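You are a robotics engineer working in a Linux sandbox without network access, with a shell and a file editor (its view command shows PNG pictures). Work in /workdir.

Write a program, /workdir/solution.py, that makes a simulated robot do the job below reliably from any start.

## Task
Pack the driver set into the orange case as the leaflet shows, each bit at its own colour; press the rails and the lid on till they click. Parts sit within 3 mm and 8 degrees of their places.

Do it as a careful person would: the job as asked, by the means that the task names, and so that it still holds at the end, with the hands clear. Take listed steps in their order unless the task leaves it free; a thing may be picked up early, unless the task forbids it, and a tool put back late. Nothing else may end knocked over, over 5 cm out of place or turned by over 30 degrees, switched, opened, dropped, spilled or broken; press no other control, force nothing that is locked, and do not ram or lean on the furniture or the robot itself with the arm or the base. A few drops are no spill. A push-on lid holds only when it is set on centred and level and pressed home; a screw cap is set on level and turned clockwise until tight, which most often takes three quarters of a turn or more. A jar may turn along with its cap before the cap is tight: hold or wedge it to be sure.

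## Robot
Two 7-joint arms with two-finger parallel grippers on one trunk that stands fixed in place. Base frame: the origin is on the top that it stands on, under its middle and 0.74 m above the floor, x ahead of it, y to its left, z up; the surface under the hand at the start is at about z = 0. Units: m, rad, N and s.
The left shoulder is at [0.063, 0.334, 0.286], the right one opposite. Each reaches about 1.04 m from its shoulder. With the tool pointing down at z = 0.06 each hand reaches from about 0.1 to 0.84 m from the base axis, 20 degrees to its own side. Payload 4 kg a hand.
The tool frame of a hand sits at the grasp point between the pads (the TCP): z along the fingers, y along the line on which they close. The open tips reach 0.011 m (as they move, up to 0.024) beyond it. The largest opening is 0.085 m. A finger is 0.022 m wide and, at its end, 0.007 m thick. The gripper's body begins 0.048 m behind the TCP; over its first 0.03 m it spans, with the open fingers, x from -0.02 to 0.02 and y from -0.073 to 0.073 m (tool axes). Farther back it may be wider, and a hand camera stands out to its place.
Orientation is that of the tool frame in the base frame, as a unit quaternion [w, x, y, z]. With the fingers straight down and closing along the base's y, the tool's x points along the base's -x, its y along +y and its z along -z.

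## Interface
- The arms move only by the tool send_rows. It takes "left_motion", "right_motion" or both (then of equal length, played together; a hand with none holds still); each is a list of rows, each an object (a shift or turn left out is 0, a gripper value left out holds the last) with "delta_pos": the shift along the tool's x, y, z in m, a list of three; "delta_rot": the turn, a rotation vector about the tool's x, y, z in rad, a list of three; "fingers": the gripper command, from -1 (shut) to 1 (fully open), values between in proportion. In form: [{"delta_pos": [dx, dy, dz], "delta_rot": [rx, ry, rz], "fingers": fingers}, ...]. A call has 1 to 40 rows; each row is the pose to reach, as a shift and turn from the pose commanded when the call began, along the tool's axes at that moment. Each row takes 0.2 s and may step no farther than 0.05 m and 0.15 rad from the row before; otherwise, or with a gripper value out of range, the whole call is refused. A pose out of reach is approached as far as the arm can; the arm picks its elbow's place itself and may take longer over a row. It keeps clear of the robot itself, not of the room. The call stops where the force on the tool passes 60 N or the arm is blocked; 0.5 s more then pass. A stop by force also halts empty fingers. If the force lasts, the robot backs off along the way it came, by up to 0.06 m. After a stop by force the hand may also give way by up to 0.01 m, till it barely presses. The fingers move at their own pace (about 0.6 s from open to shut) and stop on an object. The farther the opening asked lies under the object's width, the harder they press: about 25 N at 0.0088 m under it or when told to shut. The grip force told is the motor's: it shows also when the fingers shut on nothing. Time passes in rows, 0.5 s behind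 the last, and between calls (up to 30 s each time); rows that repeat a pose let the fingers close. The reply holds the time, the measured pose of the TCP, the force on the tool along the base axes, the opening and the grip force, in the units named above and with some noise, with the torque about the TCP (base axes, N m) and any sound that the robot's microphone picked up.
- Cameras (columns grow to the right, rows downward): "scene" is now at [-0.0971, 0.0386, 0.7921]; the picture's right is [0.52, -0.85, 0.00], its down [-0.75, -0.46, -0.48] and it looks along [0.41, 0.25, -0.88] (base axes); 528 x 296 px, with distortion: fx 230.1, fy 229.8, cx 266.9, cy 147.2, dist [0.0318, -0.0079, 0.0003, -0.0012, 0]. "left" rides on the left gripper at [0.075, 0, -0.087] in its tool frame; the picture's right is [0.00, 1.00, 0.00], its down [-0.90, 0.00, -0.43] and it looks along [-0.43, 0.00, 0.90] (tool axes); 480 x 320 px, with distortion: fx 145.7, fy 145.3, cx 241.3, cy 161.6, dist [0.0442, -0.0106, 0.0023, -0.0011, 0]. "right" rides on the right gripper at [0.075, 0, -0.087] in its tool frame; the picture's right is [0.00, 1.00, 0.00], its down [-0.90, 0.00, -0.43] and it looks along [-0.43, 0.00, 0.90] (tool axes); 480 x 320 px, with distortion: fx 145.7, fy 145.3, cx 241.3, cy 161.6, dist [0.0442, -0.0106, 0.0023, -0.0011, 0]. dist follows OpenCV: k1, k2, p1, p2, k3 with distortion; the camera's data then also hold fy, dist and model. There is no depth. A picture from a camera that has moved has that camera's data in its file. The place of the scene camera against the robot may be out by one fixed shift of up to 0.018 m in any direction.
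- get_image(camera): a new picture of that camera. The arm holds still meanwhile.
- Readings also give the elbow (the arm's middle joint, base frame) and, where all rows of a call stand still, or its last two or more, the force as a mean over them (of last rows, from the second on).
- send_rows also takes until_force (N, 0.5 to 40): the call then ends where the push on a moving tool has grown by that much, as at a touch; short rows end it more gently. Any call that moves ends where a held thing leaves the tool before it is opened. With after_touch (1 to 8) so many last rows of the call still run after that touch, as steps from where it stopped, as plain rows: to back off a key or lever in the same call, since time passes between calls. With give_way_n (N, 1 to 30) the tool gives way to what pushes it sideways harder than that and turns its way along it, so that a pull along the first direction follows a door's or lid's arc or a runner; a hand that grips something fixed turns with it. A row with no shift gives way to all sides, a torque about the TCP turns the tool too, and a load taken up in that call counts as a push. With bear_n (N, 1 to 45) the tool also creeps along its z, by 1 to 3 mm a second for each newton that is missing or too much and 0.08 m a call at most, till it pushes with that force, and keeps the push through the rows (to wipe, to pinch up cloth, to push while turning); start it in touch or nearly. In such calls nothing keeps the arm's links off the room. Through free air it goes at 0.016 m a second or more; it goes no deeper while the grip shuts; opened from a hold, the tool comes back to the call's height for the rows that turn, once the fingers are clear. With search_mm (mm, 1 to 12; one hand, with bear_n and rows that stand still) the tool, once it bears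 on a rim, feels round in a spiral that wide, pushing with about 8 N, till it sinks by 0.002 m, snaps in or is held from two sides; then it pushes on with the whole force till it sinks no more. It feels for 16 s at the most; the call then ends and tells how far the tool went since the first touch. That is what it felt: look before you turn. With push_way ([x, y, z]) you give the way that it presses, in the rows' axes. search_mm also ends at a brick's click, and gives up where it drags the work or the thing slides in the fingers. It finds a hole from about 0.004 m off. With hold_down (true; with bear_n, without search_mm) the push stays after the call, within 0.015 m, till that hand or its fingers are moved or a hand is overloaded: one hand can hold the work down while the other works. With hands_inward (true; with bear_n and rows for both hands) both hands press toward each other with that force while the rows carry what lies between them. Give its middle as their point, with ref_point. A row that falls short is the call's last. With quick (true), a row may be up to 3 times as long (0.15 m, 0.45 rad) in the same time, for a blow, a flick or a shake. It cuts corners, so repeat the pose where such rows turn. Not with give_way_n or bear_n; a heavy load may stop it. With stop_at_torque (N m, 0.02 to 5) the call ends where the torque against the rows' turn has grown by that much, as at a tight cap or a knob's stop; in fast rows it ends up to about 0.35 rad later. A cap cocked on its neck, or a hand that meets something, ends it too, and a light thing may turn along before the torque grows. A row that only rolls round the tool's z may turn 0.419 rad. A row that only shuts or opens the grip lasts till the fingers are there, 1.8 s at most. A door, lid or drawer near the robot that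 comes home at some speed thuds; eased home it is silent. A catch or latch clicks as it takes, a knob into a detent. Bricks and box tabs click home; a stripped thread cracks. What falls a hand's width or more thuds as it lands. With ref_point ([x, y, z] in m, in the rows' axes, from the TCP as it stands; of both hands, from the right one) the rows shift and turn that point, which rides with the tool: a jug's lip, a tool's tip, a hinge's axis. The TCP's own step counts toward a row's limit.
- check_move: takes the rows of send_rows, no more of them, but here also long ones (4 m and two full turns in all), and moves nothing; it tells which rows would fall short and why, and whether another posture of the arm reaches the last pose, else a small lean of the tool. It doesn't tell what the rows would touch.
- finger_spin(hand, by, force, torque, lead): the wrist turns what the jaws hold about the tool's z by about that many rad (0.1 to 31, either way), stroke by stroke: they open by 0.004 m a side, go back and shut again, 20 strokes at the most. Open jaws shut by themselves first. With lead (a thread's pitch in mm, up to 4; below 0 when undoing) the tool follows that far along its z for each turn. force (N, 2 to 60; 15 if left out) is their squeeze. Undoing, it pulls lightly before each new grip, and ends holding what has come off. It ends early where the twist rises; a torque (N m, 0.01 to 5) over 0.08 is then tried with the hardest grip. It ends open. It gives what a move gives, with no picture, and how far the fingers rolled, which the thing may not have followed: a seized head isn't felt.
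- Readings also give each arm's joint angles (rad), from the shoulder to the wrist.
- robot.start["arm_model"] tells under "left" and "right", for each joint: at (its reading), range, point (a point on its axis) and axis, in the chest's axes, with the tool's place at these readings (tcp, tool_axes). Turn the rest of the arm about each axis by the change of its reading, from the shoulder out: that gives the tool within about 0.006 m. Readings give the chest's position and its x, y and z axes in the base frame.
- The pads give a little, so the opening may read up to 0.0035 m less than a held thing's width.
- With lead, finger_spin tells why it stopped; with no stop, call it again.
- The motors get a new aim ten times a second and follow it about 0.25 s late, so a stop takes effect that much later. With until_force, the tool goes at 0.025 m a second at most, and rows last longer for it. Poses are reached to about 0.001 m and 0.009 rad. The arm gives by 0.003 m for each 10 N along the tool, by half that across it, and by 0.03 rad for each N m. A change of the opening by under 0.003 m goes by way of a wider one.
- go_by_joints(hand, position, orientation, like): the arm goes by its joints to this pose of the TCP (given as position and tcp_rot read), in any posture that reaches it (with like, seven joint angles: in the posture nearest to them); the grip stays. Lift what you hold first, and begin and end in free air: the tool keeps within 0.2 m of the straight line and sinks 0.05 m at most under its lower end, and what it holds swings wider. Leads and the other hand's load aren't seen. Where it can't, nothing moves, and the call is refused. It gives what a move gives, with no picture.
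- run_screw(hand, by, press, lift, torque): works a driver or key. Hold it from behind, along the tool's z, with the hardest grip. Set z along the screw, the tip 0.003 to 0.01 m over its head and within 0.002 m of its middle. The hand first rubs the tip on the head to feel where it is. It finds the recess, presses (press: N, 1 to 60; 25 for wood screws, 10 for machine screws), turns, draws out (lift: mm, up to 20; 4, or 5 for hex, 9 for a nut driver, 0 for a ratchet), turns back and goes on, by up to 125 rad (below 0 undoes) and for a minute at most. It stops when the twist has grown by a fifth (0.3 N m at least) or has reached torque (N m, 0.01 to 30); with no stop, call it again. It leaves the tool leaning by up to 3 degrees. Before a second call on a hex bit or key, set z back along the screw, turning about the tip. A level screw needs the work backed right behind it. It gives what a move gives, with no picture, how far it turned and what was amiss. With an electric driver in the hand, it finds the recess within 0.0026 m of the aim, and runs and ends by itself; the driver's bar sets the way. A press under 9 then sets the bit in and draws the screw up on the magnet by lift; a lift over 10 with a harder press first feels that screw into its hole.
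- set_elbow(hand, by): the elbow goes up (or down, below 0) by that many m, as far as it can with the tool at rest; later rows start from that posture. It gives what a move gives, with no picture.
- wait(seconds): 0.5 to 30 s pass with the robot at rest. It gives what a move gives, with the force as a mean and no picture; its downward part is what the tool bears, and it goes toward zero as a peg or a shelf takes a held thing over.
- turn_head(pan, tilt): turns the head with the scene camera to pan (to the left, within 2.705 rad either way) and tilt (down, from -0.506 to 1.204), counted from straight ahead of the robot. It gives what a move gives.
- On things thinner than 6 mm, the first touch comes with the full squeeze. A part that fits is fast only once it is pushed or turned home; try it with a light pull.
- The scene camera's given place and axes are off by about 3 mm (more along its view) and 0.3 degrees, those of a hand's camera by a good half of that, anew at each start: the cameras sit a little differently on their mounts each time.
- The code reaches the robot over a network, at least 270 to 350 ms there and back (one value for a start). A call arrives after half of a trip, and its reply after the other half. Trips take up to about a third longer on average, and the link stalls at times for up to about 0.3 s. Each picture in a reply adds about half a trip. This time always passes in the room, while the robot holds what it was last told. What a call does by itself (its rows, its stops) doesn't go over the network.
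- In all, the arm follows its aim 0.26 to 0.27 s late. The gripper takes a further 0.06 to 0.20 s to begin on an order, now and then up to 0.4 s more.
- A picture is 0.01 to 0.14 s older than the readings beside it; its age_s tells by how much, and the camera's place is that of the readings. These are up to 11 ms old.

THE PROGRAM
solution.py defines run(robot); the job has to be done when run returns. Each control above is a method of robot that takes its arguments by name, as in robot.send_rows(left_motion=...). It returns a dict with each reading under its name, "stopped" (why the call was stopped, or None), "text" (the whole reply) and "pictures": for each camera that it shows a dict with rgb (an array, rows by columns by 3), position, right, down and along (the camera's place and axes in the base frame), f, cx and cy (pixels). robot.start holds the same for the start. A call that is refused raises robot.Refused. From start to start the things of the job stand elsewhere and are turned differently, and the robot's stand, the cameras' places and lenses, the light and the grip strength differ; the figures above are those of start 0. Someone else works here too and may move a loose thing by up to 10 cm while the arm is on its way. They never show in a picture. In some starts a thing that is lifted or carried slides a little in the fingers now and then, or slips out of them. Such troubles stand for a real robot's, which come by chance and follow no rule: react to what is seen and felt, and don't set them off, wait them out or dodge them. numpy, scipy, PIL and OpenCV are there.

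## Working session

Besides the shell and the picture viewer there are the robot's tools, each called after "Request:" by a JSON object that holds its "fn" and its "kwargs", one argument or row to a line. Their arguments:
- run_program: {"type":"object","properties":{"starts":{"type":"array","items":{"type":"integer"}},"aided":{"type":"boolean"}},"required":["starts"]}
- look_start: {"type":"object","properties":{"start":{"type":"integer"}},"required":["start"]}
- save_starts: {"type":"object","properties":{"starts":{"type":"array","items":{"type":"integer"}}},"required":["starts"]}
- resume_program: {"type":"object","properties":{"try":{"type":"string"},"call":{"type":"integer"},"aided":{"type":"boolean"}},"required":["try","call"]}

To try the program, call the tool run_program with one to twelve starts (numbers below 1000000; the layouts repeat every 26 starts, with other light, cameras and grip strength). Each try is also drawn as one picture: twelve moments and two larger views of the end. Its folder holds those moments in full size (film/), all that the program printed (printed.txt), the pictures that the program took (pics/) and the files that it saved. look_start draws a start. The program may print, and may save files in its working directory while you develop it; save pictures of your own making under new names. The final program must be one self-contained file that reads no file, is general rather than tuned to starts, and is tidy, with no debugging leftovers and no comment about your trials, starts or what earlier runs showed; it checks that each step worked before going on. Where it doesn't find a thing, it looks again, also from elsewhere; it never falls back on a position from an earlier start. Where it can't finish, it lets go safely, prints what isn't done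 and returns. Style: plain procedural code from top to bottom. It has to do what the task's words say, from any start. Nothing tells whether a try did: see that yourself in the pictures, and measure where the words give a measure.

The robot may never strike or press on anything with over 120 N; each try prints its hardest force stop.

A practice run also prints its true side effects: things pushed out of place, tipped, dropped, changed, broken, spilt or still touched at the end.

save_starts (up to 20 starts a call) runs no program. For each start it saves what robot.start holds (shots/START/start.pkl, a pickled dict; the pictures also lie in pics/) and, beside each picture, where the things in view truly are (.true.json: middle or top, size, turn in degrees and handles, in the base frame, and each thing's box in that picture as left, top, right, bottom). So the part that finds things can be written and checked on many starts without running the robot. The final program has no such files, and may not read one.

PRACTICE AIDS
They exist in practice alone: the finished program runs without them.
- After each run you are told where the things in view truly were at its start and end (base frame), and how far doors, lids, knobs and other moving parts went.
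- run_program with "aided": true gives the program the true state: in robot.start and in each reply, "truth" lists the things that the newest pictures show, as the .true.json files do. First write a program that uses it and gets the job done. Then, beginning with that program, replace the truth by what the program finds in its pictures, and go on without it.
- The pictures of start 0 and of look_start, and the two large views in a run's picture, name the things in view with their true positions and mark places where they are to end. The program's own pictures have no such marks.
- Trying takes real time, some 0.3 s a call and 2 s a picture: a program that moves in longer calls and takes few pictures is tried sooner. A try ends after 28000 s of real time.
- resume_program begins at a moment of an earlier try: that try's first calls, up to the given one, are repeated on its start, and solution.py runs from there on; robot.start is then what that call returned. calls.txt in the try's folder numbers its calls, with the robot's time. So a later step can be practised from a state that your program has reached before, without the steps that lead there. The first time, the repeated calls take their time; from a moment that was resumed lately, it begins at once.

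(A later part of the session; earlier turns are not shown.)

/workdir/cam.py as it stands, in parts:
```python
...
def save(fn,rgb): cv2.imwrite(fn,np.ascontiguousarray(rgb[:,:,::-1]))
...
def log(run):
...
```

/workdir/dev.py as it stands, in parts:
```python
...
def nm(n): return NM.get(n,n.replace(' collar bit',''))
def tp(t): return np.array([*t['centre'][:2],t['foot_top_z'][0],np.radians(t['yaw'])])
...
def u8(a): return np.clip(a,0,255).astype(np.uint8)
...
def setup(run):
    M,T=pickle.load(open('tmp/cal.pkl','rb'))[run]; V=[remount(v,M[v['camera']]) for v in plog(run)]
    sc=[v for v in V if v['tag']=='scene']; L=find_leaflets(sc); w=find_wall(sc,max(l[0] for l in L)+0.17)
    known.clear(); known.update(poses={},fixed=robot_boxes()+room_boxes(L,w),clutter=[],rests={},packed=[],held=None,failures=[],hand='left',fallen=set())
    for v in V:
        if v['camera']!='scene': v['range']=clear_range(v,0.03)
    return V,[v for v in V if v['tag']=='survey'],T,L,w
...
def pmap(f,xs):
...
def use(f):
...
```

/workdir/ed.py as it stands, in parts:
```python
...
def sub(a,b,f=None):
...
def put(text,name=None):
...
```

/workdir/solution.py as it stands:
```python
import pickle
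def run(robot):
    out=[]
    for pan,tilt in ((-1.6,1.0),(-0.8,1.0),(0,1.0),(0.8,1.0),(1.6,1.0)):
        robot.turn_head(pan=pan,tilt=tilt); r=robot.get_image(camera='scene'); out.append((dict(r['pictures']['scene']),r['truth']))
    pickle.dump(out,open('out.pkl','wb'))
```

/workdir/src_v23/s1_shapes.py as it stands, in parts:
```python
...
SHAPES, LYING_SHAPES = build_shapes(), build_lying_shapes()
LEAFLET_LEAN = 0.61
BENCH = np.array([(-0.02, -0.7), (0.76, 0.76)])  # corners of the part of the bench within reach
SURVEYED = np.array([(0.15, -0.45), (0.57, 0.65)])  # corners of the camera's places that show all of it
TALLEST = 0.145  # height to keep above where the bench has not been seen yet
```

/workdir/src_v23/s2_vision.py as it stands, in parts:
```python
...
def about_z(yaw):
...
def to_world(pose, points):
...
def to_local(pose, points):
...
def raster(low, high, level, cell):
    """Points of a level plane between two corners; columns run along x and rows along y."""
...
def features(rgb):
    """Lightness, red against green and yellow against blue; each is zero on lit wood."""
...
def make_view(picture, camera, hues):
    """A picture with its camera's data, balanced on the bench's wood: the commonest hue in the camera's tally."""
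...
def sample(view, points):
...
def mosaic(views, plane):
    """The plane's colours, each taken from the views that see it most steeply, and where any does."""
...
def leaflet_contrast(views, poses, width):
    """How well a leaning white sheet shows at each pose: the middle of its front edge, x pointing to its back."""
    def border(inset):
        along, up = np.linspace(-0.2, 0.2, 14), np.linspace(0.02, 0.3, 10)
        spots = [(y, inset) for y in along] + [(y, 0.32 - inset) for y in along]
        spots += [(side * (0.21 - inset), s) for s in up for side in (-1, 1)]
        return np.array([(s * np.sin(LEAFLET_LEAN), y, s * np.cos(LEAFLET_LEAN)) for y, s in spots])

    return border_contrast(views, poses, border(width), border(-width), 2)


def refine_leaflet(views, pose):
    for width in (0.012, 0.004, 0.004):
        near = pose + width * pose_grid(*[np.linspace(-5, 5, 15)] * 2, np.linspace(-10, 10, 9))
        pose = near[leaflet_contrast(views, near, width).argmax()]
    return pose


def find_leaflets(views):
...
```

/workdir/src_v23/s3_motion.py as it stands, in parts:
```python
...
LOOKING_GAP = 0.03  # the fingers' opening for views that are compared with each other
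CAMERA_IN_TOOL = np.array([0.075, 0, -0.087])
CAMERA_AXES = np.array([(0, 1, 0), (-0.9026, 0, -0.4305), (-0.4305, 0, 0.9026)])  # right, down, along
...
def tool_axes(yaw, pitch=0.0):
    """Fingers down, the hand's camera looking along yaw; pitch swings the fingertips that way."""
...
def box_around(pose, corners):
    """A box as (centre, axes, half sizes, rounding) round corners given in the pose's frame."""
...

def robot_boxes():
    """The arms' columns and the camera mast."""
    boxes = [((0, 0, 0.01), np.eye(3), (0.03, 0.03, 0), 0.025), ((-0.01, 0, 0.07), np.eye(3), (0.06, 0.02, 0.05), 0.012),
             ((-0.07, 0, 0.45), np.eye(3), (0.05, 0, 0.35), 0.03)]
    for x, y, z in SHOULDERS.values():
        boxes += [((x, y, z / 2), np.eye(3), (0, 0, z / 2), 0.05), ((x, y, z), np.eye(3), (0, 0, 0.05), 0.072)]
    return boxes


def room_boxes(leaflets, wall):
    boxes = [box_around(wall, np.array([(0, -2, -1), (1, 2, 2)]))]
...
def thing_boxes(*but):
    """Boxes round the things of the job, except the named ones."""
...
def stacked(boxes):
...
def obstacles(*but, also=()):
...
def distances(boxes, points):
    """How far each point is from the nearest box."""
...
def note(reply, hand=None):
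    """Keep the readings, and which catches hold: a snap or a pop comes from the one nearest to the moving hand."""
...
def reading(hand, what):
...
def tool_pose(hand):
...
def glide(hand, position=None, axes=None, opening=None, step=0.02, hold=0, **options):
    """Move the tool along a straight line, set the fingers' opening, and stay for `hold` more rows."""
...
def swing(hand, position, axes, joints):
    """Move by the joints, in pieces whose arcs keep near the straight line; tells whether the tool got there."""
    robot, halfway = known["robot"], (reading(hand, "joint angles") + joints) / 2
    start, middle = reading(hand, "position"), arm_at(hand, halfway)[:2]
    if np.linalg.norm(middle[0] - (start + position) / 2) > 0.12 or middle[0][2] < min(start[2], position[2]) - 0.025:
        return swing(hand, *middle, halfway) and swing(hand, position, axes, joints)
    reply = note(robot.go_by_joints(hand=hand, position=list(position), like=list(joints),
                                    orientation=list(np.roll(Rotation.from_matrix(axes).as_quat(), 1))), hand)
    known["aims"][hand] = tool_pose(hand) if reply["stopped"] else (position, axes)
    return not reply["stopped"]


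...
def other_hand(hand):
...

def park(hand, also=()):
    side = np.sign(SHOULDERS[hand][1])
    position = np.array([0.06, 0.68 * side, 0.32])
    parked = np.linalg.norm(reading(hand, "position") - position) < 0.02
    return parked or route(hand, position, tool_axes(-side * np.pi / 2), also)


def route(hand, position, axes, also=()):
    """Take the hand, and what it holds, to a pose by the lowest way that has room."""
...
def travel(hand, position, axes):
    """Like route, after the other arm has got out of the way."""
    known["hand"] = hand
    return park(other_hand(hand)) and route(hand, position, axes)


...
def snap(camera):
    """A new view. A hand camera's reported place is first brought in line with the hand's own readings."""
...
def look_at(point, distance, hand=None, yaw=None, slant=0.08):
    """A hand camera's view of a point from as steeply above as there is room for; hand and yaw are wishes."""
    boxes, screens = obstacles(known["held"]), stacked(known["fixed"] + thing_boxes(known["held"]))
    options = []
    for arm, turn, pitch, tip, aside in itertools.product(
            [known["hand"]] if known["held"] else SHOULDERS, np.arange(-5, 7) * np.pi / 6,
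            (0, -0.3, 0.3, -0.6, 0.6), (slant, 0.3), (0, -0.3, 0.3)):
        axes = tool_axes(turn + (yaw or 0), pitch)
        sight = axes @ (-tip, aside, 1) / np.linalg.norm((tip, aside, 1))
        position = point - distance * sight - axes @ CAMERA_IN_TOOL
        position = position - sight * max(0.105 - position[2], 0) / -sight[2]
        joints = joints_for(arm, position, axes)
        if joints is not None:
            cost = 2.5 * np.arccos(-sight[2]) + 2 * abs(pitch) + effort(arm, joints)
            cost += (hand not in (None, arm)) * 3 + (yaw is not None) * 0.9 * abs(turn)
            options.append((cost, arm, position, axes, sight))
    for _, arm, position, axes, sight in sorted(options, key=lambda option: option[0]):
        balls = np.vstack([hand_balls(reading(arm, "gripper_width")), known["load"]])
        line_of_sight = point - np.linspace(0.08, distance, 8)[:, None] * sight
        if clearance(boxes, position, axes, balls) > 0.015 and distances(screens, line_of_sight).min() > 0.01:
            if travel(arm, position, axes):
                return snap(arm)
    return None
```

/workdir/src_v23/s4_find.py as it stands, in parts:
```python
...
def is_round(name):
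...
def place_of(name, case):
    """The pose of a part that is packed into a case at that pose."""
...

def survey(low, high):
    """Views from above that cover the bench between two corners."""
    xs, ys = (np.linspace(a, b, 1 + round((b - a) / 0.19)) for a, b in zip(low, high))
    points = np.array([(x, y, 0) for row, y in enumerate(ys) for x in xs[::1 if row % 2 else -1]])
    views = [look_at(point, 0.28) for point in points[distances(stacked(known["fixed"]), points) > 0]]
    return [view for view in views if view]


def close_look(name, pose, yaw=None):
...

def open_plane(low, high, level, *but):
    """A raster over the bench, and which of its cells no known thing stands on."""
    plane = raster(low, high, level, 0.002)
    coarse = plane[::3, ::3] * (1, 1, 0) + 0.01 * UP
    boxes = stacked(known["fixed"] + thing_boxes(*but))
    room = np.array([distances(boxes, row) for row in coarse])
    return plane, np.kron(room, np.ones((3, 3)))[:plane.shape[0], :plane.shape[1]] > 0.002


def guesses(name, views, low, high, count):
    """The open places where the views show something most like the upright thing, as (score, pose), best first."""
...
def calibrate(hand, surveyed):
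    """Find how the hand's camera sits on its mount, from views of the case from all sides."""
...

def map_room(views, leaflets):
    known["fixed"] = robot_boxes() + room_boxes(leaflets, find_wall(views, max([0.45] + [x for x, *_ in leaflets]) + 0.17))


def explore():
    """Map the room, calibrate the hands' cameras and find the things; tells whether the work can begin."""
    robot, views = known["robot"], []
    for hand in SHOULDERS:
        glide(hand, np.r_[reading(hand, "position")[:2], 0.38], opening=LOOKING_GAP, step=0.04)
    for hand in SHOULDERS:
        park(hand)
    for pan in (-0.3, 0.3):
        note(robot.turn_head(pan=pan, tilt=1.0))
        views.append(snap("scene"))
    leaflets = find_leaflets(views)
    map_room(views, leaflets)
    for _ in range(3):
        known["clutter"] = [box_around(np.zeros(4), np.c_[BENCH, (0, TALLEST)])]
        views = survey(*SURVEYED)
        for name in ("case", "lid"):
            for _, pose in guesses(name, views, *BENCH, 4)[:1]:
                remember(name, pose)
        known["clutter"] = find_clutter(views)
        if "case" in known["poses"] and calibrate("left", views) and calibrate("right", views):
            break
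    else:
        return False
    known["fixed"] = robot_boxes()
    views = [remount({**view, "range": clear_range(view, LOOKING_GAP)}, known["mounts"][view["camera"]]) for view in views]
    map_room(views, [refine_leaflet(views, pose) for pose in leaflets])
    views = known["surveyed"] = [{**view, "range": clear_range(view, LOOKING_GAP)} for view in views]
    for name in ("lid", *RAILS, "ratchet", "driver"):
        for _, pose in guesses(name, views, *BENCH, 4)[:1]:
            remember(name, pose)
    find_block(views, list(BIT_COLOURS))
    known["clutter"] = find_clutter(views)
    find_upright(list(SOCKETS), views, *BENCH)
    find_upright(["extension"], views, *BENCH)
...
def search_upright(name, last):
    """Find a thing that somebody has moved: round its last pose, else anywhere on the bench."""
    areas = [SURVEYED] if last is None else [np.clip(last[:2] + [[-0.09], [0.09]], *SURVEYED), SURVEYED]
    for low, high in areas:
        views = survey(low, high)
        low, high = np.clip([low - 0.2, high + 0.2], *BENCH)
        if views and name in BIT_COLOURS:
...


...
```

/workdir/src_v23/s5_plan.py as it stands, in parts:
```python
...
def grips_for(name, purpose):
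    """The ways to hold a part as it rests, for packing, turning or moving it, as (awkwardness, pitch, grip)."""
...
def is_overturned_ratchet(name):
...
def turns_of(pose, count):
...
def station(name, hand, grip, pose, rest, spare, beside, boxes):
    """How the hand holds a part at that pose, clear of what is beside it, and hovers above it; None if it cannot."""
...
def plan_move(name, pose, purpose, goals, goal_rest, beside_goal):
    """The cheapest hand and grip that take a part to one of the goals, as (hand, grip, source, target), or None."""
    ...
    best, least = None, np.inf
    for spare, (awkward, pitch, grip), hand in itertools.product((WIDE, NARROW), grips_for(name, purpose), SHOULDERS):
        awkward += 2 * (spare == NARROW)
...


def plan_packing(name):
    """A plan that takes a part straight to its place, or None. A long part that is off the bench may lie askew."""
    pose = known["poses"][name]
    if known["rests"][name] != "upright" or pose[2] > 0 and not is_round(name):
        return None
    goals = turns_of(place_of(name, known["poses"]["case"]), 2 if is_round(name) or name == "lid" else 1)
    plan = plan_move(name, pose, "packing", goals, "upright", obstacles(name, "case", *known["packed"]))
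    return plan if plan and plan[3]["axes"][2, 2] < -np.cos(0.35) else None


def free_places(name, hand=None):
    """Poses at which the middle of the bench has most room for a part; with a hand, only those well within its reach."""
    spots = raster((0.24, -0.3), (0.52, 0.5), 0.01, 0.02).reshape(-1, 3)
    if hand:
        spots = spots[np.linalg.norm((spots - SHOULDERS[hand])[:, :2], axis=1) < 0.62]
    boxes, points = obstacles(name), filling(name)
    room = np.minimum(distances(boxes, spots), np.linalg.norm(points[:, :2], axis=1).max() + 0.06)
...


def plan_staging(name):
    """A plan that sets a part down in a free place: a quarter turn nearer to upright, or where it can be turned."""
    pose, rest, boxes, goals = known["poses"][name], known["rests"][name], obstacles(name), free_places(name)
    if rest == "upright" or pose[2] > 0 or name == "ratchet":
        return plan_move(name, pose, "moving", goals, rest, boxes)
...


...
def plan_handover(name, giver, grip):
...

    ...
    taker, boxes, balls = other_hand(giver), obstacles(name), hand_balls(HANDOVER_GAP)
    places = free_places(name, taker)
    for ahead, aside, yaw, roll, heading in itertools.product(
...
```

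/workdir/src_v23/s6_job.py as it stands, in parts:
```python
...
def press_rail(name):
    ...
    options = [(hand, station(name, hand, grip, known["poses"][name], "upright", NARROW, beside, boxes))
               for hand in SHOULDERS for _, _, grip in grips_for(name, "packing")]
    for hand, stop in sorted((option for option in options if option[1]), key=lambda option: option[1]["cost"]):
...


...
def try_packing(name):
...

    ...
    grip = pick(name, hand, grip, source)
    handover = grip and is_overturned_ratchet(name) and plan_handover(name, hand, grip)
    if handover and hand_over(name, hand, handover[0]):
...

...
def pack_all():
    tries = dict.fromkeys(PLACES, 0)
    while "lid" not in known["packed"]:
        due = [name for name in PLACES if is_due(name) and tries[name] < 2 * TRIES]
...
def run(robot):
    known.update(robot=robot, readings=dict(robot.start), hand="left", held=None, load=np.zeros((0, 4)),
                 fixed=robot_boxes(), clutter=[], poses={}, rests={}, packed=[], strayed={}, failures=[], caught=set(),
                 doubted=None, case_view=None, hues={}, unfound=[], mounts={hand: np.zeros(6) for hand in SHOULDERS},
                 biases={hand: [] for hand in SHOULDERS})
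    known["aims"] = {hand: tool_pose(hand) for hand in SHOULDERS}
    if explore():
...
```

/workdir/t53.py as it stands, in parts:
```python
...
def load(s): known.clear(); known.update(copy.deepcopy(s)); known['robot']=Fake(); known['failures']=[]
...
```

```bash
cd /workdir && cat src/s*.py > solution.py; python - <<'E'
from dev import *
ims=[]
for k in (21,23):
    L=pickle.load(open(f'runs/024_start{k}/out.pkl','rb')); H=np.zeros((50,50)); V=[make_view(p,'scene',H) for p,_ in L[2:]+L[:2]]
    T={}
    for _,t in L: T.update({nm(x['name']):x for x in t})
    print({n:(t['centre'],t['yaw']) for n,t in T.items() if n not in PLACES or n=='lid'})
    pl=raster((-0.7,-1.1),(1.3,1.3),0,0.004); im=u8(mosaic(V,pl)[0])
    for x in np.arange(-0.5,1.3,0.5):
        for y in np.arange(-1,1.3,0.5): cv2.circle(im,(int((x+0.7)/0.004),int((y+1.1)/0.004)),2,(0,255,255),-1)
    ims.append(im[::-1])
save('tmp/a.png',np.hstack(ims))
E
```

```text
{'case': ([0.675, 0.631, 0.01], 146.0)}
{'case': ([0.756, 0.523, 0.01], -135.0)}
```

View /workdir/tmp/a.png

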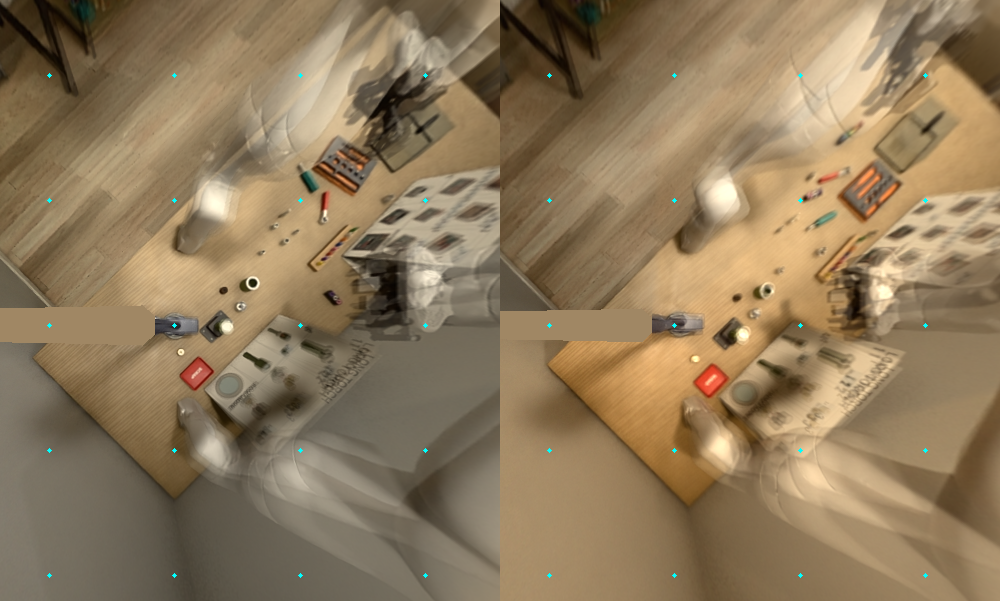

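```bash
cd /workdir && python - <<'E'
from ed import *
put('''
def border_contrast(views, poses, inside, outside, mix):
    """For each pose, how much brighter a mix of the colours is at the inside points than at the outside ones."""
    turns = np.array([about_z(yaw) for yaw in poses[:, 3]])
    total, count = 0, 0.2 * len(inside)
    for view in views:
        (bright, shown), (dim, also) = (sample(view, poses[:, None, :3] + points @ turns.transpose(0, 2, 1))
                                        for points in (inside, outside))
        step = np.log((bright + 10) / (dim + 10)) @ np.float32(mix)
        total = total + (np.clip(step, -0.1, 0.25) * (shown & also)).sum(1)
        count = count + (shown & also).sum(1)
    return total / count / 0.25
''')
put('''
def pose_grid(origin, xs, ys, yaws):
    """Poses at these shifts and turns from a pose."""
    steps = np.array(list(itertools.product(xs, ys, [0], yaws)))
    return np.c_[to_world(origin, steps[:, :3]), origin[3] + steps[:, 3]]
''')
sub("border(-width), 2)","border(-width), (0, 0, 1))")
put('''
def refine_leaflet(views, pose):
    for width in (0.012, 0.004, 0.004):
        near = pose_grid(pose, *[width * np.linspace(-5, 5, 15)] * 2, width * np.linspace(-10, 10, 9))
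        pose = near[leaflet_contrast(views, near, width).argmax()]
    return pose
''')
put('''
def find_leaflets(views, bench):
    poses = pose_grid(bench, np.arange(-0.36, -0.14, 0.015), np.arange(-1.2, 1.2, 0.015), np.linspace(-0.24, 0.24, 7))
    scores = leaflet_contrast(views, poses, 0.015)
    leaflets = []
    while scores.max() > 0.45:
        leaflets.append(refine_leaflet(views, poses[scores.argmax()]))
        scores[abs(to_local(leaflets[-1], poses[:, :3])[:, 1]) < 0.4] = 0
    return leaflets
''')
put('''
def bench_contrast(views, poses, width):
    """How well the long edges of the bench show at each pose: a point of its back edge, x pointing into the wall."""
    def border(inset):
        return np.array([(x, y, 0) for x in (-inset, inset - BENCH_DEPTH) for y in np.linspace(-1.2, 1.2, 60)])

    return border_contrast(views, poses, border(width), border(-width), (1.5, 0, -1.2))


def refine_bench(views, pose):
    for width in (0.012, 0.006):
        near = pose_grid(pose, width * np.linspace(-4, 4, 21), [0], width * np.linspace(-5, 5, 21))
        pose = near[bench_contrast(views, near, width).argmax()]
    return pose


def find_bench(views):
    poses = np.vstack([pose_grid(np.r_[0, 0, 0, yaw], np.arange(0.3, 0.9, 0.015), [0], [0])
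                       for yaw in np.arange(-1.1, 1.1, 0.02)])
    return refine_bench(views, poses[bench_contrast(views, poses, 0.025).argmax()])
''',name='find_wall')
sub('''LEAFLET_LEAN = 0.61
''','''LEAFLET_LEAN = 0.61
BENCH_DEPTH = 0.8
''')
E
cat > t56.py <<'E'
from dev import *
def job(k):
    if k>100: L=pickle.load(open(f'runs/024_start{k-100}/out.pkl','rb')); H=np.zeros((50,50)); V=[make_view(p,'scene',H) for p,_ in L[1:4]]
    else: V=[make_view(pickle.load(open(f'shots/{k}/start.pkl','rb'))['pictures']['scene'],'scene',np.zeros((50,50)))]
    poses=np.vstack([pose_grid(np.r_[0,0,0,yaw],np.arange(0.3,0.9,0.015),[0],[0]) for yaw in np.arange(-1.1,1.1,0.02)])
    sc=bench_contrast(V,poses,0.025); b=find_bench(V); far=(abs(poses[:,3]-b[3])>0.12)|(abs(np.hypot(*poses[:,:2].T)-np.hypot(*b[:2]))>0.06)
    return '%d: d%.3f y%.1f s%.2f/%.2f'%(k,np.hypot(*b[:2]),np.degrees(b[3]),sc.max(),sc[far].max())
print(' | '.join(pmap(job,list(range(26))+[121,123])))
E
export OMP_NUM_THREADS=1; time python t56.py
```

```text
0: d0.755 y0.6 s0.26/0.24 | 1: d0.743 y0.5 s0.31/0.26 | 2: d0.727 y-2.6 s0.28/0.23 | 3: d0.748 y1.0 s0.31/0.27 | 4: d0.697 y-0.3 s0.26/0.24 | 5: d0.448 y7.0 s0.25/0.25 | 6: d0.775 y-25.5 s0.26/0.25 | 7: d0.533 y-1.2 s0.29/0.23 | 8: d0.709 y-32.7 s0.28/0.28 | 9: d0.663 y-5.4 s0.29/0.28 | 10: d0.574 y-52.3 s0.27/0.27 | 11: d0.640 y-10.0 s0.26/0.22 | 12: d0.727 y-2.6 s0.29/0.22 | 13: d0.693 y-0.2 s0.29/0.24 | 14: d0.704 y-3.0 s0.27/0.23 | 15: d0.688 y-1.3 s0.27/0.20 | 16: d0.738 y-0.2 s0.25/0.24 | 17: d0.712 y-3.0 s0.26/0.26 | 18: d0.539 y-0.7 s0.26/0.23 | 19: d0.533 y-0.5 s0.25/0.24 | 20: d0.650 y-11.0 s0.29/0.25 | 21: d0.632 y-47.4 s0.29/0.22 | 22: d0.542 y-0.9 s0.23/0.22 | 23: d0.322 y-45.6 s0.24/0.23 | 24: d0.723 y-2.5 s0.29/0.27 | 25: d0.722 y-1.9 s0.24/0.22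 | 121: d0.488 y-45.3 s0.22/0.21 | 123: d0.317 y-46.0 s0.35/0.26
real	0m7.096s
user	0m11.678s
sys	0m1.367s
```

```bash
cd /workdir && cat > t57.py <<'E'
from dev import *
def views(k):
    if k>100: L=pickle.load(open(f'runs/024_start{k-100}/out.pkl','rb')); H=np.zeros((50,50)); return [make_view(p,'scene',H) for p,_ in (L[2],L[1],L[3])]
    return [make_view(pickle.load(open(f'shots/{k}/start.pkl','rb'))['pictures']['scene'],'scene',np.zeros((50,50)))]
if __name__=='__main__':
    ims=[]
    for k in (5,6,10,18,22,121,123):
        pl=raster((-0.4,-1.3),(1.3,1.3),0,0.01); im,ok=mosaic(views(k),pl); sat=np.log((im[...,0]+2)/(im[...,2]+2))
        ims.append(np.vstack([(u8(im)*ok[...,None])[::-1],np.dstack([u8((sat-0.1)*500)*ok]*3)[::-1]]))
    save('tmp/a.png',np.hstack(ims))
E
python t57.py
```

```text
(no output)
```

View /workdir/tmp/a.png

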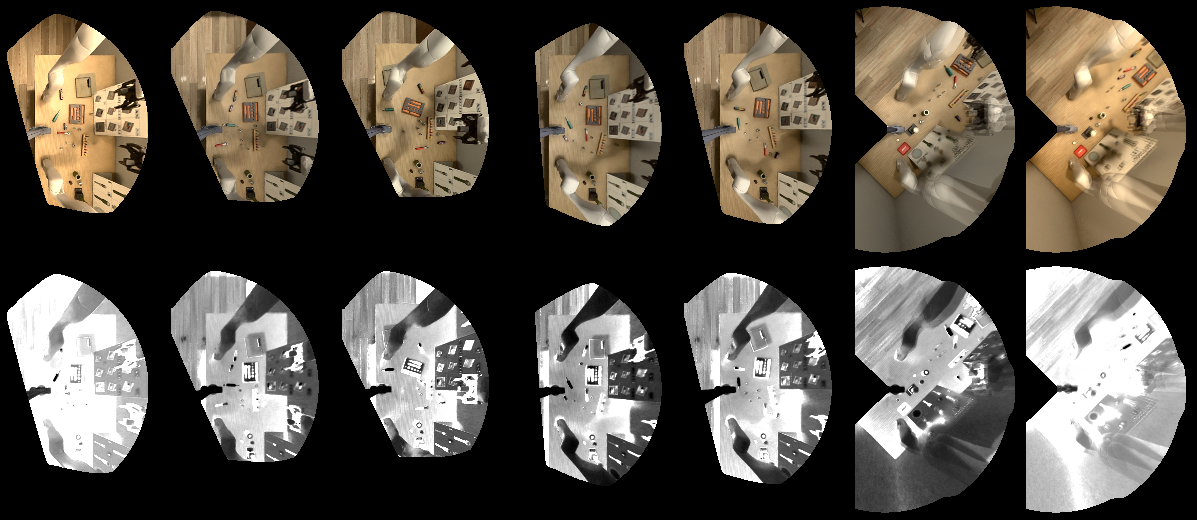

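```bash
cd /workdir && cat > t58.py <<'E'
from t57 import *
def fb(V,mix,c,D=80,Ln=200,yaws=np.arange(-1.1,1.1,0.01)):
    plane=raster((-0.6,-1.8),(1.0,1.8),0,0.01); out=[]
    shape=np.pad(np.ones((Ln,D),np.float32),2)
    for yaw in yaws:
        sc=0
        for v in V:
            col,shown=sample(v,plane@about_z(yaw).T); wood=np.log(col+10)@np.float32(mix); ok=cv2.erode(np.uint8(shown),None)
            for o in ((1,0),(0,1)): sc=sc+cv2.matchTemplate(np.clip(cv2.Sobel(wood,-1,*o),-c,c)*ok,cv2.Sobel(shape,-1,*o),cv2.TM_CCORR)
        out.append(sc/c/8/560)
    out=np.array(out); i=np.unravel_index(out.argmax(),out.shape); s=out[i]
    out[max(i[0]-6,0):i[0]+7,max(i[1]-8,0):i[1]+9,max(i[2]-4,0):i[2]+5]=0
    return np.degrees(yaws[i[0]]),plane[i[1],i[2]][0]+(D+1.5)/100,plane[i[1],i[2]][1]+(Ln+1.5)/100,s,out.max()
def job(a): return '%d: y%.1f d%.3f e%.2f s%.2f/%.2f'%(a[0],*fb(views(a[0]),*a[1:]))
if __name__=='__main__':
    for k in (121,123): print([(D,L,round(float(fb(views(k),(1.5,0,-1),0.3,D,L,np.arange(-0.82,-0.75,0.005))[3]),2)) for D in (79,80,81) for L in (198,200,202)])
    for mix,c in (((1.5,0,-1),0.3),((1,0,0),0.5)): print(' | '.join(pmap(job,[(k,mix,c) for k in list(range(26))+[121,123]])))
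E
export OMP_NUM_THREADS=1; time python t58.py
```

```text
[(79, 198, 0.7), (79, 200, 0.67), (79, 202, 0.66), (80, 198, 0.73), (80, 200, 0.69), (80, 202, 0.7), (81, 198, 0.73), (81, 200, 0.69), (81, 202, 0.69)]
[(79, 198, 0.64), (79, 200, 0.64), (79, 202, 0.56), (80, 198, 0.65), (80, 200, 0.65), (80, 202, 0.59), (81, 198, 0.64), (81, 200, 0.64), (81, 202, 0.62)]
0: y0.6 d0.755 e1.49 s0.36/0.32 | 1: y1.1 d0.745 e0.75 s0.34/0.30 | 2: y0.0 d0.755 e0.78 s0.37/0.30 | 3: y1.1 d0.745 e1.44 s0.35/0.33 | 4: y-0.6 d0.695 e0.62 s0.37/0.36 | 5: y0.0 d0.735 e0.75 s0.33/0.32 | 6: y0.6 d0.755 e1.43 s0.38/0.37 | 7: y-1.1 d0.525 e1.50 s0.36/0.35 | 8: y-1.1 d0.725 e0.78 s0.27/0.23 | 9: y-1.1 d0.515 e1.55 s0.31/0.29 | 10: y0.0 d0.725 e1.48 s0.31/0.30 | 11: y0.0 d0.745 e0.77 s0.36/0.33 | 12: y0.0 d0.755 e0.77 s0.36/0.32 | 13: y-0.6 d0.695 e1.43 s0.36/0.32 | 14: y0.6 d0.745 e1.49 s0.32/0.31 | 15: y0.6 d0.705 e0.81 s0.42/0.42 | 16: y-2.9 d0.715 e0.87 s0.30/0.28 | 17: y0.6 d0.745 e1.43 s0.38/0.36 | 18: y0.6 d0.755 e0.75 s0.33/0.28 | 19: y0.6 d0.755 e1.42 s0.46/0.39 | 20: y-1.1 d0.735 e0.76 s0.29/0.26 | 21: y-47.0 d0.235 e1.50 s0.26/0.24 | 22: y0.6 d0.755 e0.76 s0.32/0.29 | 23: y-46.4 d0.755 e1.51 s0.27/0.25 | 24: y-5.2 d0.675 e1.50 s0.29/0.28 | 25: y0.0 d0.745 e0.77 s0.49/0.41 | 121: y-45.3 d0.485 e1.52 s0.69/0.68 | 123: y-44.7 d0.545 e1.52 s0.64/0.59
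0: y-0.6 d0.745 e0.87 s0.32/0.30 | 1: y-0.6 d0.735 e0.76 s0.31/0.29 | 2: y0.0 d0.755 e0.78 s0.45/0.38 | 3: y0.0 d0.735 e1.14 s0.39/0.37 | 4: y0.0 d0.685 e0.89 s0.38/0.38 | 5: y0.0 d0.745 e0.75 s0.36/0.33 | 6: y-0.6 d0.745 e1.43 s0.33/0.31 | 7: y-1.1 d0.345 e1.18 s0.31/0.29 | 8: y0.0 d0.745 e0.78 s0.40/0.34 | 9: y-0.6 d0.745 e1.54 s0.33/0.31 | 10: y0.0 d0.735 e1.18 s0.32/0.31 | 11: y0.0 d0.745 e1.29 s0.43/0.43 | 12: y0.0 d0.755 e0.77 s0.45/0.41 | 13: y-1.7 d0.675 e1.11 s0.29/0.28 | 14: y-0.6 d0.735 e1.37 s0.32/0.31 | 15: y0.0 d0.705 e0.81 s0.42/0.41 | 16: y-0.6 d0.745 e1.34 s0.37/0.34 | 17: y0.0 d0.745 e1.40 s0.46/0.45 | 18: y0.0 d0.755 e0.75 s0.44/0.38 | 19: y0.0 d0.755 e1.41 s0.38/0.35 | 20: y0.6 d0.755 e0.75 s0.44/0.41 | 21: y-43.0 d0.495 e1.51 s0.26/0.25 | 22: y0.0 d0.755 e1.14 s0.44/0.44 | 23: y-48.7 d0.695 e1.54 s0.34/0.32 | 24: y-0.6 d0.745 e1.60 s0.33/0.31 | 25: y0.0 d0.745 e0.78 s0.45/0.35 | 121: y-45.3 d0.485 e1.51 s0.82/0.57 | 123: y-47.0 d0.725 e1.55 s0.59/0.59
real	1m31.567s
user	2m45.830s
sys	0m3.118s
```

```bash
cd /workdir && cat > t59.py <<'E'
from t57 import *
def st(V,yaw,c,mode):
    plane=raster((-0.6,-1.5),(1,1.5),0,0.01)@about_z(yaw).T; total=0
    for v in V:
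        col,shown=sample(v,plane); f=np.log(col+10)
        if mode: f=f@np.float32([[1,1],[0,0],[0,-1]])*(1,3)
        steps=np.clip(np.diff(f,axis=1),-c,c)*(shown[:,1:]&shown[:,:-1])[...,None]; total+=(steps.sum(0)**2).sum()
    return total
def job(a):
    V=views(a[0]); Y=np.arange(-1.1,1.1,0.015); s=np.array([st(V,y,*a[1:]) for y in Y]); y=Y[s.argmax()]
    return '%d:%.0f/%.2f'%(a[0],np.degrees(y),s.max()/s[abs(Y-y)>0.2].max())
for c,m in ((0.05,0),(0.01,0),(0.05,1),(0.015,1)): print(c,m,' '.join(pmap(job,[(k,c,m) for k in list(range(26))+[121,123]])))
E
export OMP_NUM_THREADS=1; time python t59.py
```

```text
0.05 0 0:-0/2.59 1:-0/1.05 2:-0/2.18 3:-0/1.60 4:-0/2.42 5:-0/1.57 6:1/1.61 7:-0/2.63 8:-4/1.48 9:-0/2.48 10:-0/1.89 11:-0/1.91 12:-0/1.79 13:-0/2.04 14:-0/1.40 15:1/1.95 16:-0/1.37 17:-0/2.58 18:-0/1.87 19:-0/1.89 20:1/2.03 21:-44/1.83 22:1/2.07 23:-47/1.87 24:-0/1.85 25:-0/1.77 121:-44/2.05 123:-47/1.32
0.01 0 0:-0/1.92 1:-27/1.16 2:-0/1.49 3:-0/1.22 4:-0/1.67 5:-0/1.25 6:1/1.18 7:-0/1.98 8:-4/1.39 9:-0/1.83 10:-0/1.71 11:-0/1.45 12:-1/1.26 13:-0/1.64 14:-0/1.11 15:-0/1.27 16:-0/1.15 17:-0/1.77 18:-0/1.33 19:-0/1.50 20:1/1.61 21:-44/1.85 22:1/1.53 23:-47/1.75 24:-0/1.45 25:-0/1.62 121:-44/1.55 123:-47/1.19
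0.05 1 0:-0/2.56 1:-0/1.43 2:-0/2.30 3:-0/2.02 4:-0/2.95 5:-0/2.28 6:1/1.96 7:-0/2.69 8:-4/1.86 9:-0/2.83 10:-0/2.29 11:-0/2.34 12:-0/2.03 13:-0/2.08 14:1/1.71 15:1/2.10 16:-0/1.43 17:-0/2.75 18:-0/2.22 19:-0/2.50 20:1/2.25 21:-44/1.78 22:1/2.29 23:-44/2.50 24:-0/2.24 25:-0/1.93 121:-44/1.93 123:-46/1.43
0.015 1 0:-0/2.17 1:-0/1.15 2:-0/1.77 3:-0/1.59 4:-0/2.08 5:-0/1.72 6:1/1.55 7:-0/2.18 8:-4/1.76 9:-0/2.32 10:-0/2.01 11:-0/1.77 12:-0/1.43 13:-0/1.85 14:1/1.38 15:1/1.49 16:-0/1.16 17:-0/2.18 18:-0/1.67 19:-0/2.06 20:1/1.84 21:-44/1.78 22:1/1.75 23:-44/2.21 24:-0/1.76 25:-0/1.76 121:-44/1.72 123:-46/1.32
real	0m57.404s
user	1m48.269s
sys	0m3.373s
```

```bash
cd /workdir && cat > t59.py <<'E'
from t57 import *
known['fixed']=robot_boxes()
def sv(k):
    P=pickle.load(open(f'shots/{k}/start.pkl','rb'))['pictures']; return [make_view(P[c],c,np.zeros((50,50))) for c in P]
def st(V,yaw):
    plane=raster((-0.6,-1.5),(1,1.5),0,0.01)@about_z(yaw).T; out=[]
    S=[sample(v,plane) for v in V]
    for c in (0.05,0.15):
        pr=[(np.clip(np.diff(np.log(col+10)@np.float32([[1,3],[0,0],[0,-3]]),axis=1),-c,c)*(shown[:,1:]&shown[:,:-1])[...,None]).sum(0) for col,shown in S]
        out+=[(pr[0]**2).sum(),(sum(pr)**2).sum()]
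    for c in (0.02,0.05):
        pr=[(np.clip(np.diff(features(col),axis=1),-c,c)*(shown[:,1:]&shown[:,:-1])[...,None]).sum(0) for col,shown in S]
        out+=[(sum(pr)**2).sum()]
    return out
def job(k):
    V=sv(k); V.sort(key=lambda v:v['camera']!='scene'); Y=np.arange(-1.1,1.1,0.015); s=np.array([st(V,y) for y in Y]); y=-0.785*(k in(21,23))
    return s[abs(Y-y)<0.1].max(0)/s[abs(Y-y)>0.2].max(0),abs(Y[s.argmax(0)]-y)
R=np.array(pmap(job,list(range(26)))); print(np.sort(R[:,0],0)[:4],np.median(R[:,0],0),R[:,1].max(0),R[[21,23],0])
E
export OMP_NUM_THREADS=1; time python t59.py
```

```text
[[1.43 1.55 1.67 1.56 1.55 1.66]
 [1.43 1.57 1.85 1.62 1.65 1.73]
 [1.69 1.68 1.99 1.78 1.69 1.78]
 [1.71 1.68 2.07 1.87 1.79 1.87]] [2.24 1.98 2.7  2.15 2.07 2.18] [0.07 0.07 0.03 0.03 0.07 0.07] [[1.69 1.74 1.67 1.62 1.84 1.66]
 [2.25 2.01 2.33 1.88 2.18 2.27]]
real	0m45.107s
user	1m27.436s
sys	0m0.851s
```

```bash
cd /workdir && cp src_v23/s1_shapes.py src_v23/s2_vision.py src/ && python - <<'E'
from ed import *
sub('''BENCH = np.array([(-0.02, -0.7), (0.76, 0.76)])  # corners of the part of the bench within reach
SURVEYED = np.array([(0.15, -0.45), (0.57, 0.65)])  # corners of the camera's places that show all of it
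''','''# Areas of the bench by two corners, counted from the foot of the wall behind the case, with x into the wall.
BENCH = np.array([(-0.76, -0.9), (0.02, 0.56)])  # where things are looked for
SURVEYED = np.array([(-0.59, -0.63), (-0.17, 0.45)])  # the camera's places that show all of that
SPARE = np.array([(-0.66, -0.5), (-0.22, 0.3)])  # where a part may be set down
''')
put('''
def pose_grid(origin, xs, ys, yaws):
    """Poses at these shifts and turns from a pose."""
    steps = np.array(list(itertools.product(xs, ys, [0], yaws)))
    return np.c_[to_world(origin, steps[:, :3]), origin[3] + steps[:, 3]]


def find_heading(view):
    """The base's pose if it faced the wall, which runs the way that most of the long edges in the view do."""
    def straightness(pose):
        colours, shown = sample(view, to_world(pose, raster((-0.6, -1.5), (1, 1.5), 0, 0.01)))
        steps = np.clip(np.diff(np.log(colours + 10) @ [(1, 3), (0, 0), (0, -3)], axis=1), -0.15, 0.15)
        return ((steps * (shown[:, 1:] & shown[:, :-1])[..., None]).sum(0) ** 2).sum()

    return max(pose_grid(np.zeros(4), [0], [0], np.arange(-1.1, 1.1, 0.015)), key=straightness)
''')
put('''
def refine_leaflet(views, pose):
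    for width in (0.012, 0.004, 0.004):
        near = pose_grid(pose, *[width * np.linspace(-5, 5, 15)] * 2, width * np.linspace(-10, 10, 9))
        pose = near[leaflet_contrast(views, near, width).argmax()]
    return pose
''')
put('''
def find_leaflets(views, heading):
    poses = pose_grid(heading, np.arange(0.2, 0.66, 0.015), np.arange(-1.1, 1.1, 0.015), np.linspace(-0.24, 0.24, 7))
    scores = leaflet_contrast(views, poses, 0.015)
    leaflets = []
    while scores.max() > 0.45:
        leaflets.append(refine_leaflet(views, poses[scores.argmax()]))
        scores[abs(to_local(leaflets[-1], poses[:, :3])[:, 1]) < 0.4] = 0
    return leaflets
''')
put('''
def find_wall(views, heading, leaflets):
    """Pose of the foot of the wall that lies ahead of a pose, behind the leaflets."""
    nearest = max([to_local(heading, pose[:3])[0] + 0.17 for pose in leaflets], default=0.4)
    line = np.c_[np.zeros(80), np.linspace(-1.2, 1.2, 80), np.zeros(80)]
    poses = pose_grid(heading, np.arange(nearest, nearest + 0.2, 0.004), [0], np.linspace(-0.08, 0.08, 33))
    return poses[border_contrast(views, poses, line - (0.008, 0, 0), line + (0.008, 0, 0), 0).argmax()]
''')
put('''
def robot_boxes():
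    """The camera mast, the arms' columns and a hand that is out of use."""
    pieces = [((0, 0, 0.01), (0.03, 0.03, 0), 0.025), ((-0.01, 0, 0.07), (0.06, 0.02, 0.05), 0.012),
              ((-0.07, 0, 0.45), (0.05, 0, 0.35), 0.03)]
    for hand, (x, y, z) in SHOULDERS.items():
        pieces += [((x, y, z / 2), (0, 0, z / 2), 0.05), ((x, y, z), (0, 0, 0.05), 0.072)]
        pieces += [(reading(hand, "position") + 0.2 * UP, (0, 0, 0.15), 0.1)] * (hand not in known["arms"])
    return [(centre, np.eye(3), halves, rounding) for centre, halves, rounding in pieces]
''')
put('''
def park(hand, also=()):
    """Swing an arm that is in use out to its own side."""
    side = np.sign(SHOULDERS[hand][1])
    position = np.array([0.06, 0.68 * side, 0.32])
    parked = hand not in known["arms"] or np.linalg.norm(reading(hand, "position") - position) < 0.02
    return parked or route(hand, position, tool_axes(-side * np.pi / 2), also)
''')
sub('''    known["aims"][hand] = tool_pose(hand) if reply["stopped"] else (position, axes)
    return not reply["stopped"]''','''    known["aims"][hand] = tool_pose(hand) if reply["stopped"] else (position, axes)
    known["bumps"] += bool(reply["stopped"]) and "left the tool" not in reply["stopped"]
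    return not reply["stopped"]''')
sub('''    return park(other_hand(hand)) and route(hand, position, axes)''','''    return known["bumps"] < MOST_BUMPS and park(other_hand(hand)) and route(hand, position, axes)''')
sub('''CAMERA_IN_TOOL = ''','''MOST_BUMPS = 4  # after so many blocked moves the map of the room is no longer trusted
CAMERA_IN_TOOL = ''')
sub('''[known["hand"]] if known["held"] else SHOULDERS,''','''[known["hand"]] if known["held"] else known["arms"],''')
sub('''grips_for(name, purpose), SHOULDERS):''','''grips_for(name, purpose), known["arms"]):''')
sub('''for hand in SHOULDERS for _, _, grip''','''for hand in known["arms"] for _, _, grip''')
put('''
def survey(low, high):
    """Views from above that cover an area of the bench."""
    xs, ys = (np.linspace(a, b, 1 + round((b - a) / 0.19)) for a, b in zip(low, high))
    points = to_world(known["bench"], [(x, y, 0) for row, y in enumerate(ys) for x in xs[::1 if row % 2 else -1]])
    views = [look_at(point, 0.28) for point in points[distances(stacked(known["fixed"]), points) > 0]]
    return [view for view in views if view]
''')
put('''
def open_plane(low, high, level, *but):
    """A raster round an area of the bench, and which of its cells lie in that area with no known thing on them."""
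    corners = to_world(known["bench"], list(itertools.product(*zip(low, high), [0])))
    plane = raster(corners.min(0), corners.max(0), level, 0.002)
    coarse = plane[::3, ::3] * (1, 1, 0) + 0.01 * UP
    boxes, within = stacked(known["fixed"] + thing_boxes(*but)), to_local(known["bench"], coarse)[..., :2]
    free = (np.array([distances(boxes, row) for row in coarse]) > 0.002) & ((within > low) & (within < high)).all(-1)
    return plane, np.kron(free, np.ones((3, 3)))[:plane.shape[0], :plane.shape[1]] > 0
''')
sub('''    areas = [SURVEYED] if last is None else [np.clip(last[:2] + [[-0.09], [0.09]], *SURVEYED), SURVEYED]
    for low, high in areas:''','''    near = [] if last is None else [np.clip(to_local(known["bench"], last[:3])[:2] + [[-0.09], [0.09]], *SURVEYED)]
    for low, high in near + [SURVEYED]:''')
put('''
def clear_the_view(heading):
    """Swing the arms aside. One that has the wall on its side is drawn in instead and stays out of use."""
    for hand, shoulder in SHOULDERS.items():
        glide(hand, np.r_[reading(hand, "position")[:2], 0.38], opening=LOOKING_GAP, step=0.04)
        if heading[3] * np.sign(shoulder[1]) > 0.3:
            reach = (reading(hand, "position") - shoulder)[:2]
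            glide(hand, np.r_[shoulder[:2] + 0.3 * reach / np.linalg.norm(reach), 0.38])
            known["arms"].remove(hand)
    known["fixed"] = robot_boxes()
    for hand in SHOULDERS:
        park(hand)


def map_room(views, heading, leaflets):
    wall = find_wall(views, heading, leaflets)
    known["fixed"] = robot_boxes() + room_boxes(leaflets, wall)
    return wall


def look_round(heading, pan):
    """Map the room from the head's camera and find where along the wall the case stands; gives the leaflets."""
    views = []
    for side in (-1, 1):
        note(known["robot"].turn_head(pan=side * pan, tilt=1.0))
        views.append(snap("scene"))
    leaflets = find_leaflets(views, heading)
    wall = known["bench"] = map_room(views, heading, leaflets)
    for _, case in guesses("case", views, (-0.7, -1.1), (-0.1, 1.1), 4)[:1]:
        known["bench"] = np.r_[to_world(wall, to_local(wall, case[:3]) * (0, 1, 0)), wall[3]]
    return leaflets
''',name='map_room')
sub('''    robot, views = known["robot"], []
    for hand in SHOULDERS:
        glide(hand, np.r_[reading(hand, "position")[:2], 0.38], opening=LOOKING_GAP, step=0.04)
    for hand in SHOULDERS:
        park(hand)
    for pan in (-0.3, 0.3):
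        note(robot.turn_head(pan=pan, tilt=1.0))
        views.append(snap("scene"))
    leaflets = find_leaflets(views)
    map_room(views, leaflets)
    for _ in range(3):
        known["clutter"] = [box_around(np.zeros(4), np.c_[BENCH, (0, TALLEST)])]
''','''    heading = find_heading(snap("scene"))
    clear_the_view(heading)
    for pan in (0.3, 0.5, 0.7):
        leaflets = look_round(heading, pan)
        known["clutter"] = [box_around(known["bench"], np.c_[BENCH, (0, TALLEST)])]
''')
sub('''calibrate("left", views) and calibrate("right", views):''','''all(calibrate(hand, views) for hand in known["arms"]):''')
sub('''    map_room(views, [refine_leaflet(views, pose) for pose in leaflets])''','''    map_room(views, heading, [refine_leaflet(views, pose) for pose in leaflets])''')
put('''
def plan_packing(name):
    """A plan that takes a part straight to its place, or None.

    A long part that is off the bench may lie askew, and a slanted grip will do only where the place asks for it.
    """
    pose, beside, boxes = known["poses"][name], obstacles(name, "case", *known["packed"]), obstacles(name)
    if known["rests"][name] != "upright" or pose[2] > 0 and not is_round(name):
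        return None
    goals = turns_of(place_of(name, known["poses"]["case"]), 2 if is_round(name) or name == "lid" else 1)
    plan = plan_move(name, pose, "packing", goals, "upright", beside)
    slant = plan and np.arccos(min(-plan[3]["axes"][2, 2], 1))
    steeper = (station(name, hand, grip, goal, "upright", NARROW, beside, boxes) for goal in goals
               for hand in known["arms"] for _, pitch, grip in grips_for(name, "packing") if abs(pitch) < slant - 0.1)
    return None if plan and slant > 0.35 and any(steeper) else plan
''')
sub('''def free_places(name, hand=None):
    """Poses at which the middle of the bench has most room for a part; with a hand, only those well within its reach."""
    spots = raster((0.24, -0.3), (0.52, 0.5), 0.01, 0.02).reshape(-1, 3)
    if hand:
        spots = spots[np.linalg.norm((spots - SHOULDERS[hand])[:, :2], axis=1) < 0.62]
''','''def free_places(name, hands):
    """Poses at which the bench has most room for a part, well within reach of one of these hands."""
    spots = to_world(known["bench"], raster(*SPARE, 0.01, 0.02).reshape(-1, 3))
    reach = np.min([np.linalg.norm((spots - SHOULDERS[hand])[:, :2], axis=1) for hand in hands], 0)
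    spots = spots[(reach < 0.62) & (spots[:, 0] > 0.24)]
''')
sub('''obstacles(name), free_places(name)
''','''obstacles(name), free_places(name, known["arms"])
''')
sub('''free_places(name, taker)''','''free_places(name, [taker])''')
sub('''    handover = grip and is_overturned_ratchet(name) and plan_handover''','''    handover = grip and is_overturned_ratchet(name) and len(known["arms"]) == 2 and plan_handover''')
sub('''    while "lid" not in known["packed"]:''','''    while "lid" not in known["packed"] and known["bumps"] < MOST_BUMPS:''')
sub('''    known.update(robot=robot, readings=dict(robot.start), hand="left", held=None, load=np.zeros((0, 4)),
                 fixed=robot_boxes(), clutter=[], poses={}, rests={}, packed=[], strayed={}, failures=[], caught=set(),
                 doubted=None, case_view=None, hues={}, unfound=[], mounts={hand: np.zeros(6) for hand in SHOULDERS},
                 biases={hand: [] for hand in SHOULDERS})
''','''    known.update(robot=robot, readings=dict(robot.start), arms=list(SHOULDERS), hand="left", held=None, bumps=0,
                 load=np.zeros((0, 4)), clutter=[], poses={}, rests={}, packed=[], strayed={}, failures=[],
                 caught=set(), doubted=None, case_view=None, hues={}, unfound=[],
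                 mounts={hand: np.zeros(6) for hand in SHOULDERS}, biases={hand: [] for hand in SHOULDERS})
''')
E
cat > t60.py <<'E'
from dev import *
def job(run):
    H=np.zeros((50,50)); k=int(run.split('start')[1])%26
    if run.startswith('024'): L=pickle.load(open(f'runs/{run}/out.pkl','rb')); V=[make_view(p,'scene',H) for p,_ in L[2:4]]; c=pickle.load(open(f'tmp/T{k}.pkl','rb'))['case']
    else:
        f=open(f'runs/{run}/out.pkl','rb'); L=[pickle.load(f) for _ in range(2)]; V=[make_view(p,'scene',H) for p in L]; c=L[1]['truth'].get('case') or L[0]['truth']['case']
    h=find_heading(make_view(pickle.load(open(f'shots/{k}/start.pkl','rb'))['pictures']['scene'],'scene',np.zeros((50,50))))
    known.update(arms=list(SHOULDERS),readings={'left_position':[0,0,0],'right_position':[0,0,0]},poses={},packed=[])
    lf=find_leaflets(V,h); w=known['bench']=map_room(V,h,lf); g=guesses('case',V,(-0.7,-1.1),(-0.1,1.1),4)
    return '%s n%d d%.3f y%.1f e%.0f %.2f/%.2f'%(run[9:],len(lf),w[:3]@about_z(w[3])[:,0],np.degrees(w[3]),1000*np.hypot(*(g[0][1]-tp(c))[:2]),g[0][0],g[1][0] if g[1:] else 0)
print(' | '.join(pmap(job,[d.split('/')[1] for d in sorted(glob.glob('runs/02[1-4]*/out.pkl')) if '177' not in d and '179' not in d])))
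E
export OMP_NUM_THREADS=1; time python t60.py
```

```text
105 n2 d0.737 y-0.3 e12 0.69/0.43 | 108 n2 d0.684 y-0.3 e8 0.64/0.41 | 110 n2 d0.738 y-0.3 e6 0.65/0.39 | 111 n2 d0.752 y-4.3 e15 0.69/0.43 | 117 n2 d0.706 y-2.3 e13 0.74/0.49 | 119 n2 d0.685 y-0.0 e13 0.72/0.45 | 130 n2 d0.765 y-0.0 e22 0.65/0.37 | 132 n2 d0.754 y-0.0 e13 0.70/0.44 | 133 n2 d0.765 y-4.3 e7 0.66/0.42 | 138 n2 d0.757 y-4.3 e12 0.59/0.37 | 139 n2 d0.733 y-0.0 e11 0.67/0.41 | 144 n2 d0.751 y0.3 e9 0.64/0.41 | 146 n2 d0.745 y-0.3 e12 0.69/0.42 | 149 n2 d0.738 y-0.0 e7 0.66/0.42 | 130 n2 d0.765 y-0.0 e22 0.65/0.37 | 146 n2 d0.746 y-0.3 e12 0.69/0.42 | 160 n2 d0.691 y-0.0 e13 0.72/0.48 | 176 n2 d0.756 y-0.0 e16 0.71/0.45 | 178 n2 d0.742 y-0.0 e6 0.70/0.43 | 181 n2 d0.744 y-0.6 e12 0.71/0.45 | 21 n1 d0.474 y-43.8 e6 0.50/0.31 | 23 n2 d0.692 y-43.5 e20 0.62/0.31
real	0m51.484s
user	1m34.923s
sys	0m5.694s
```

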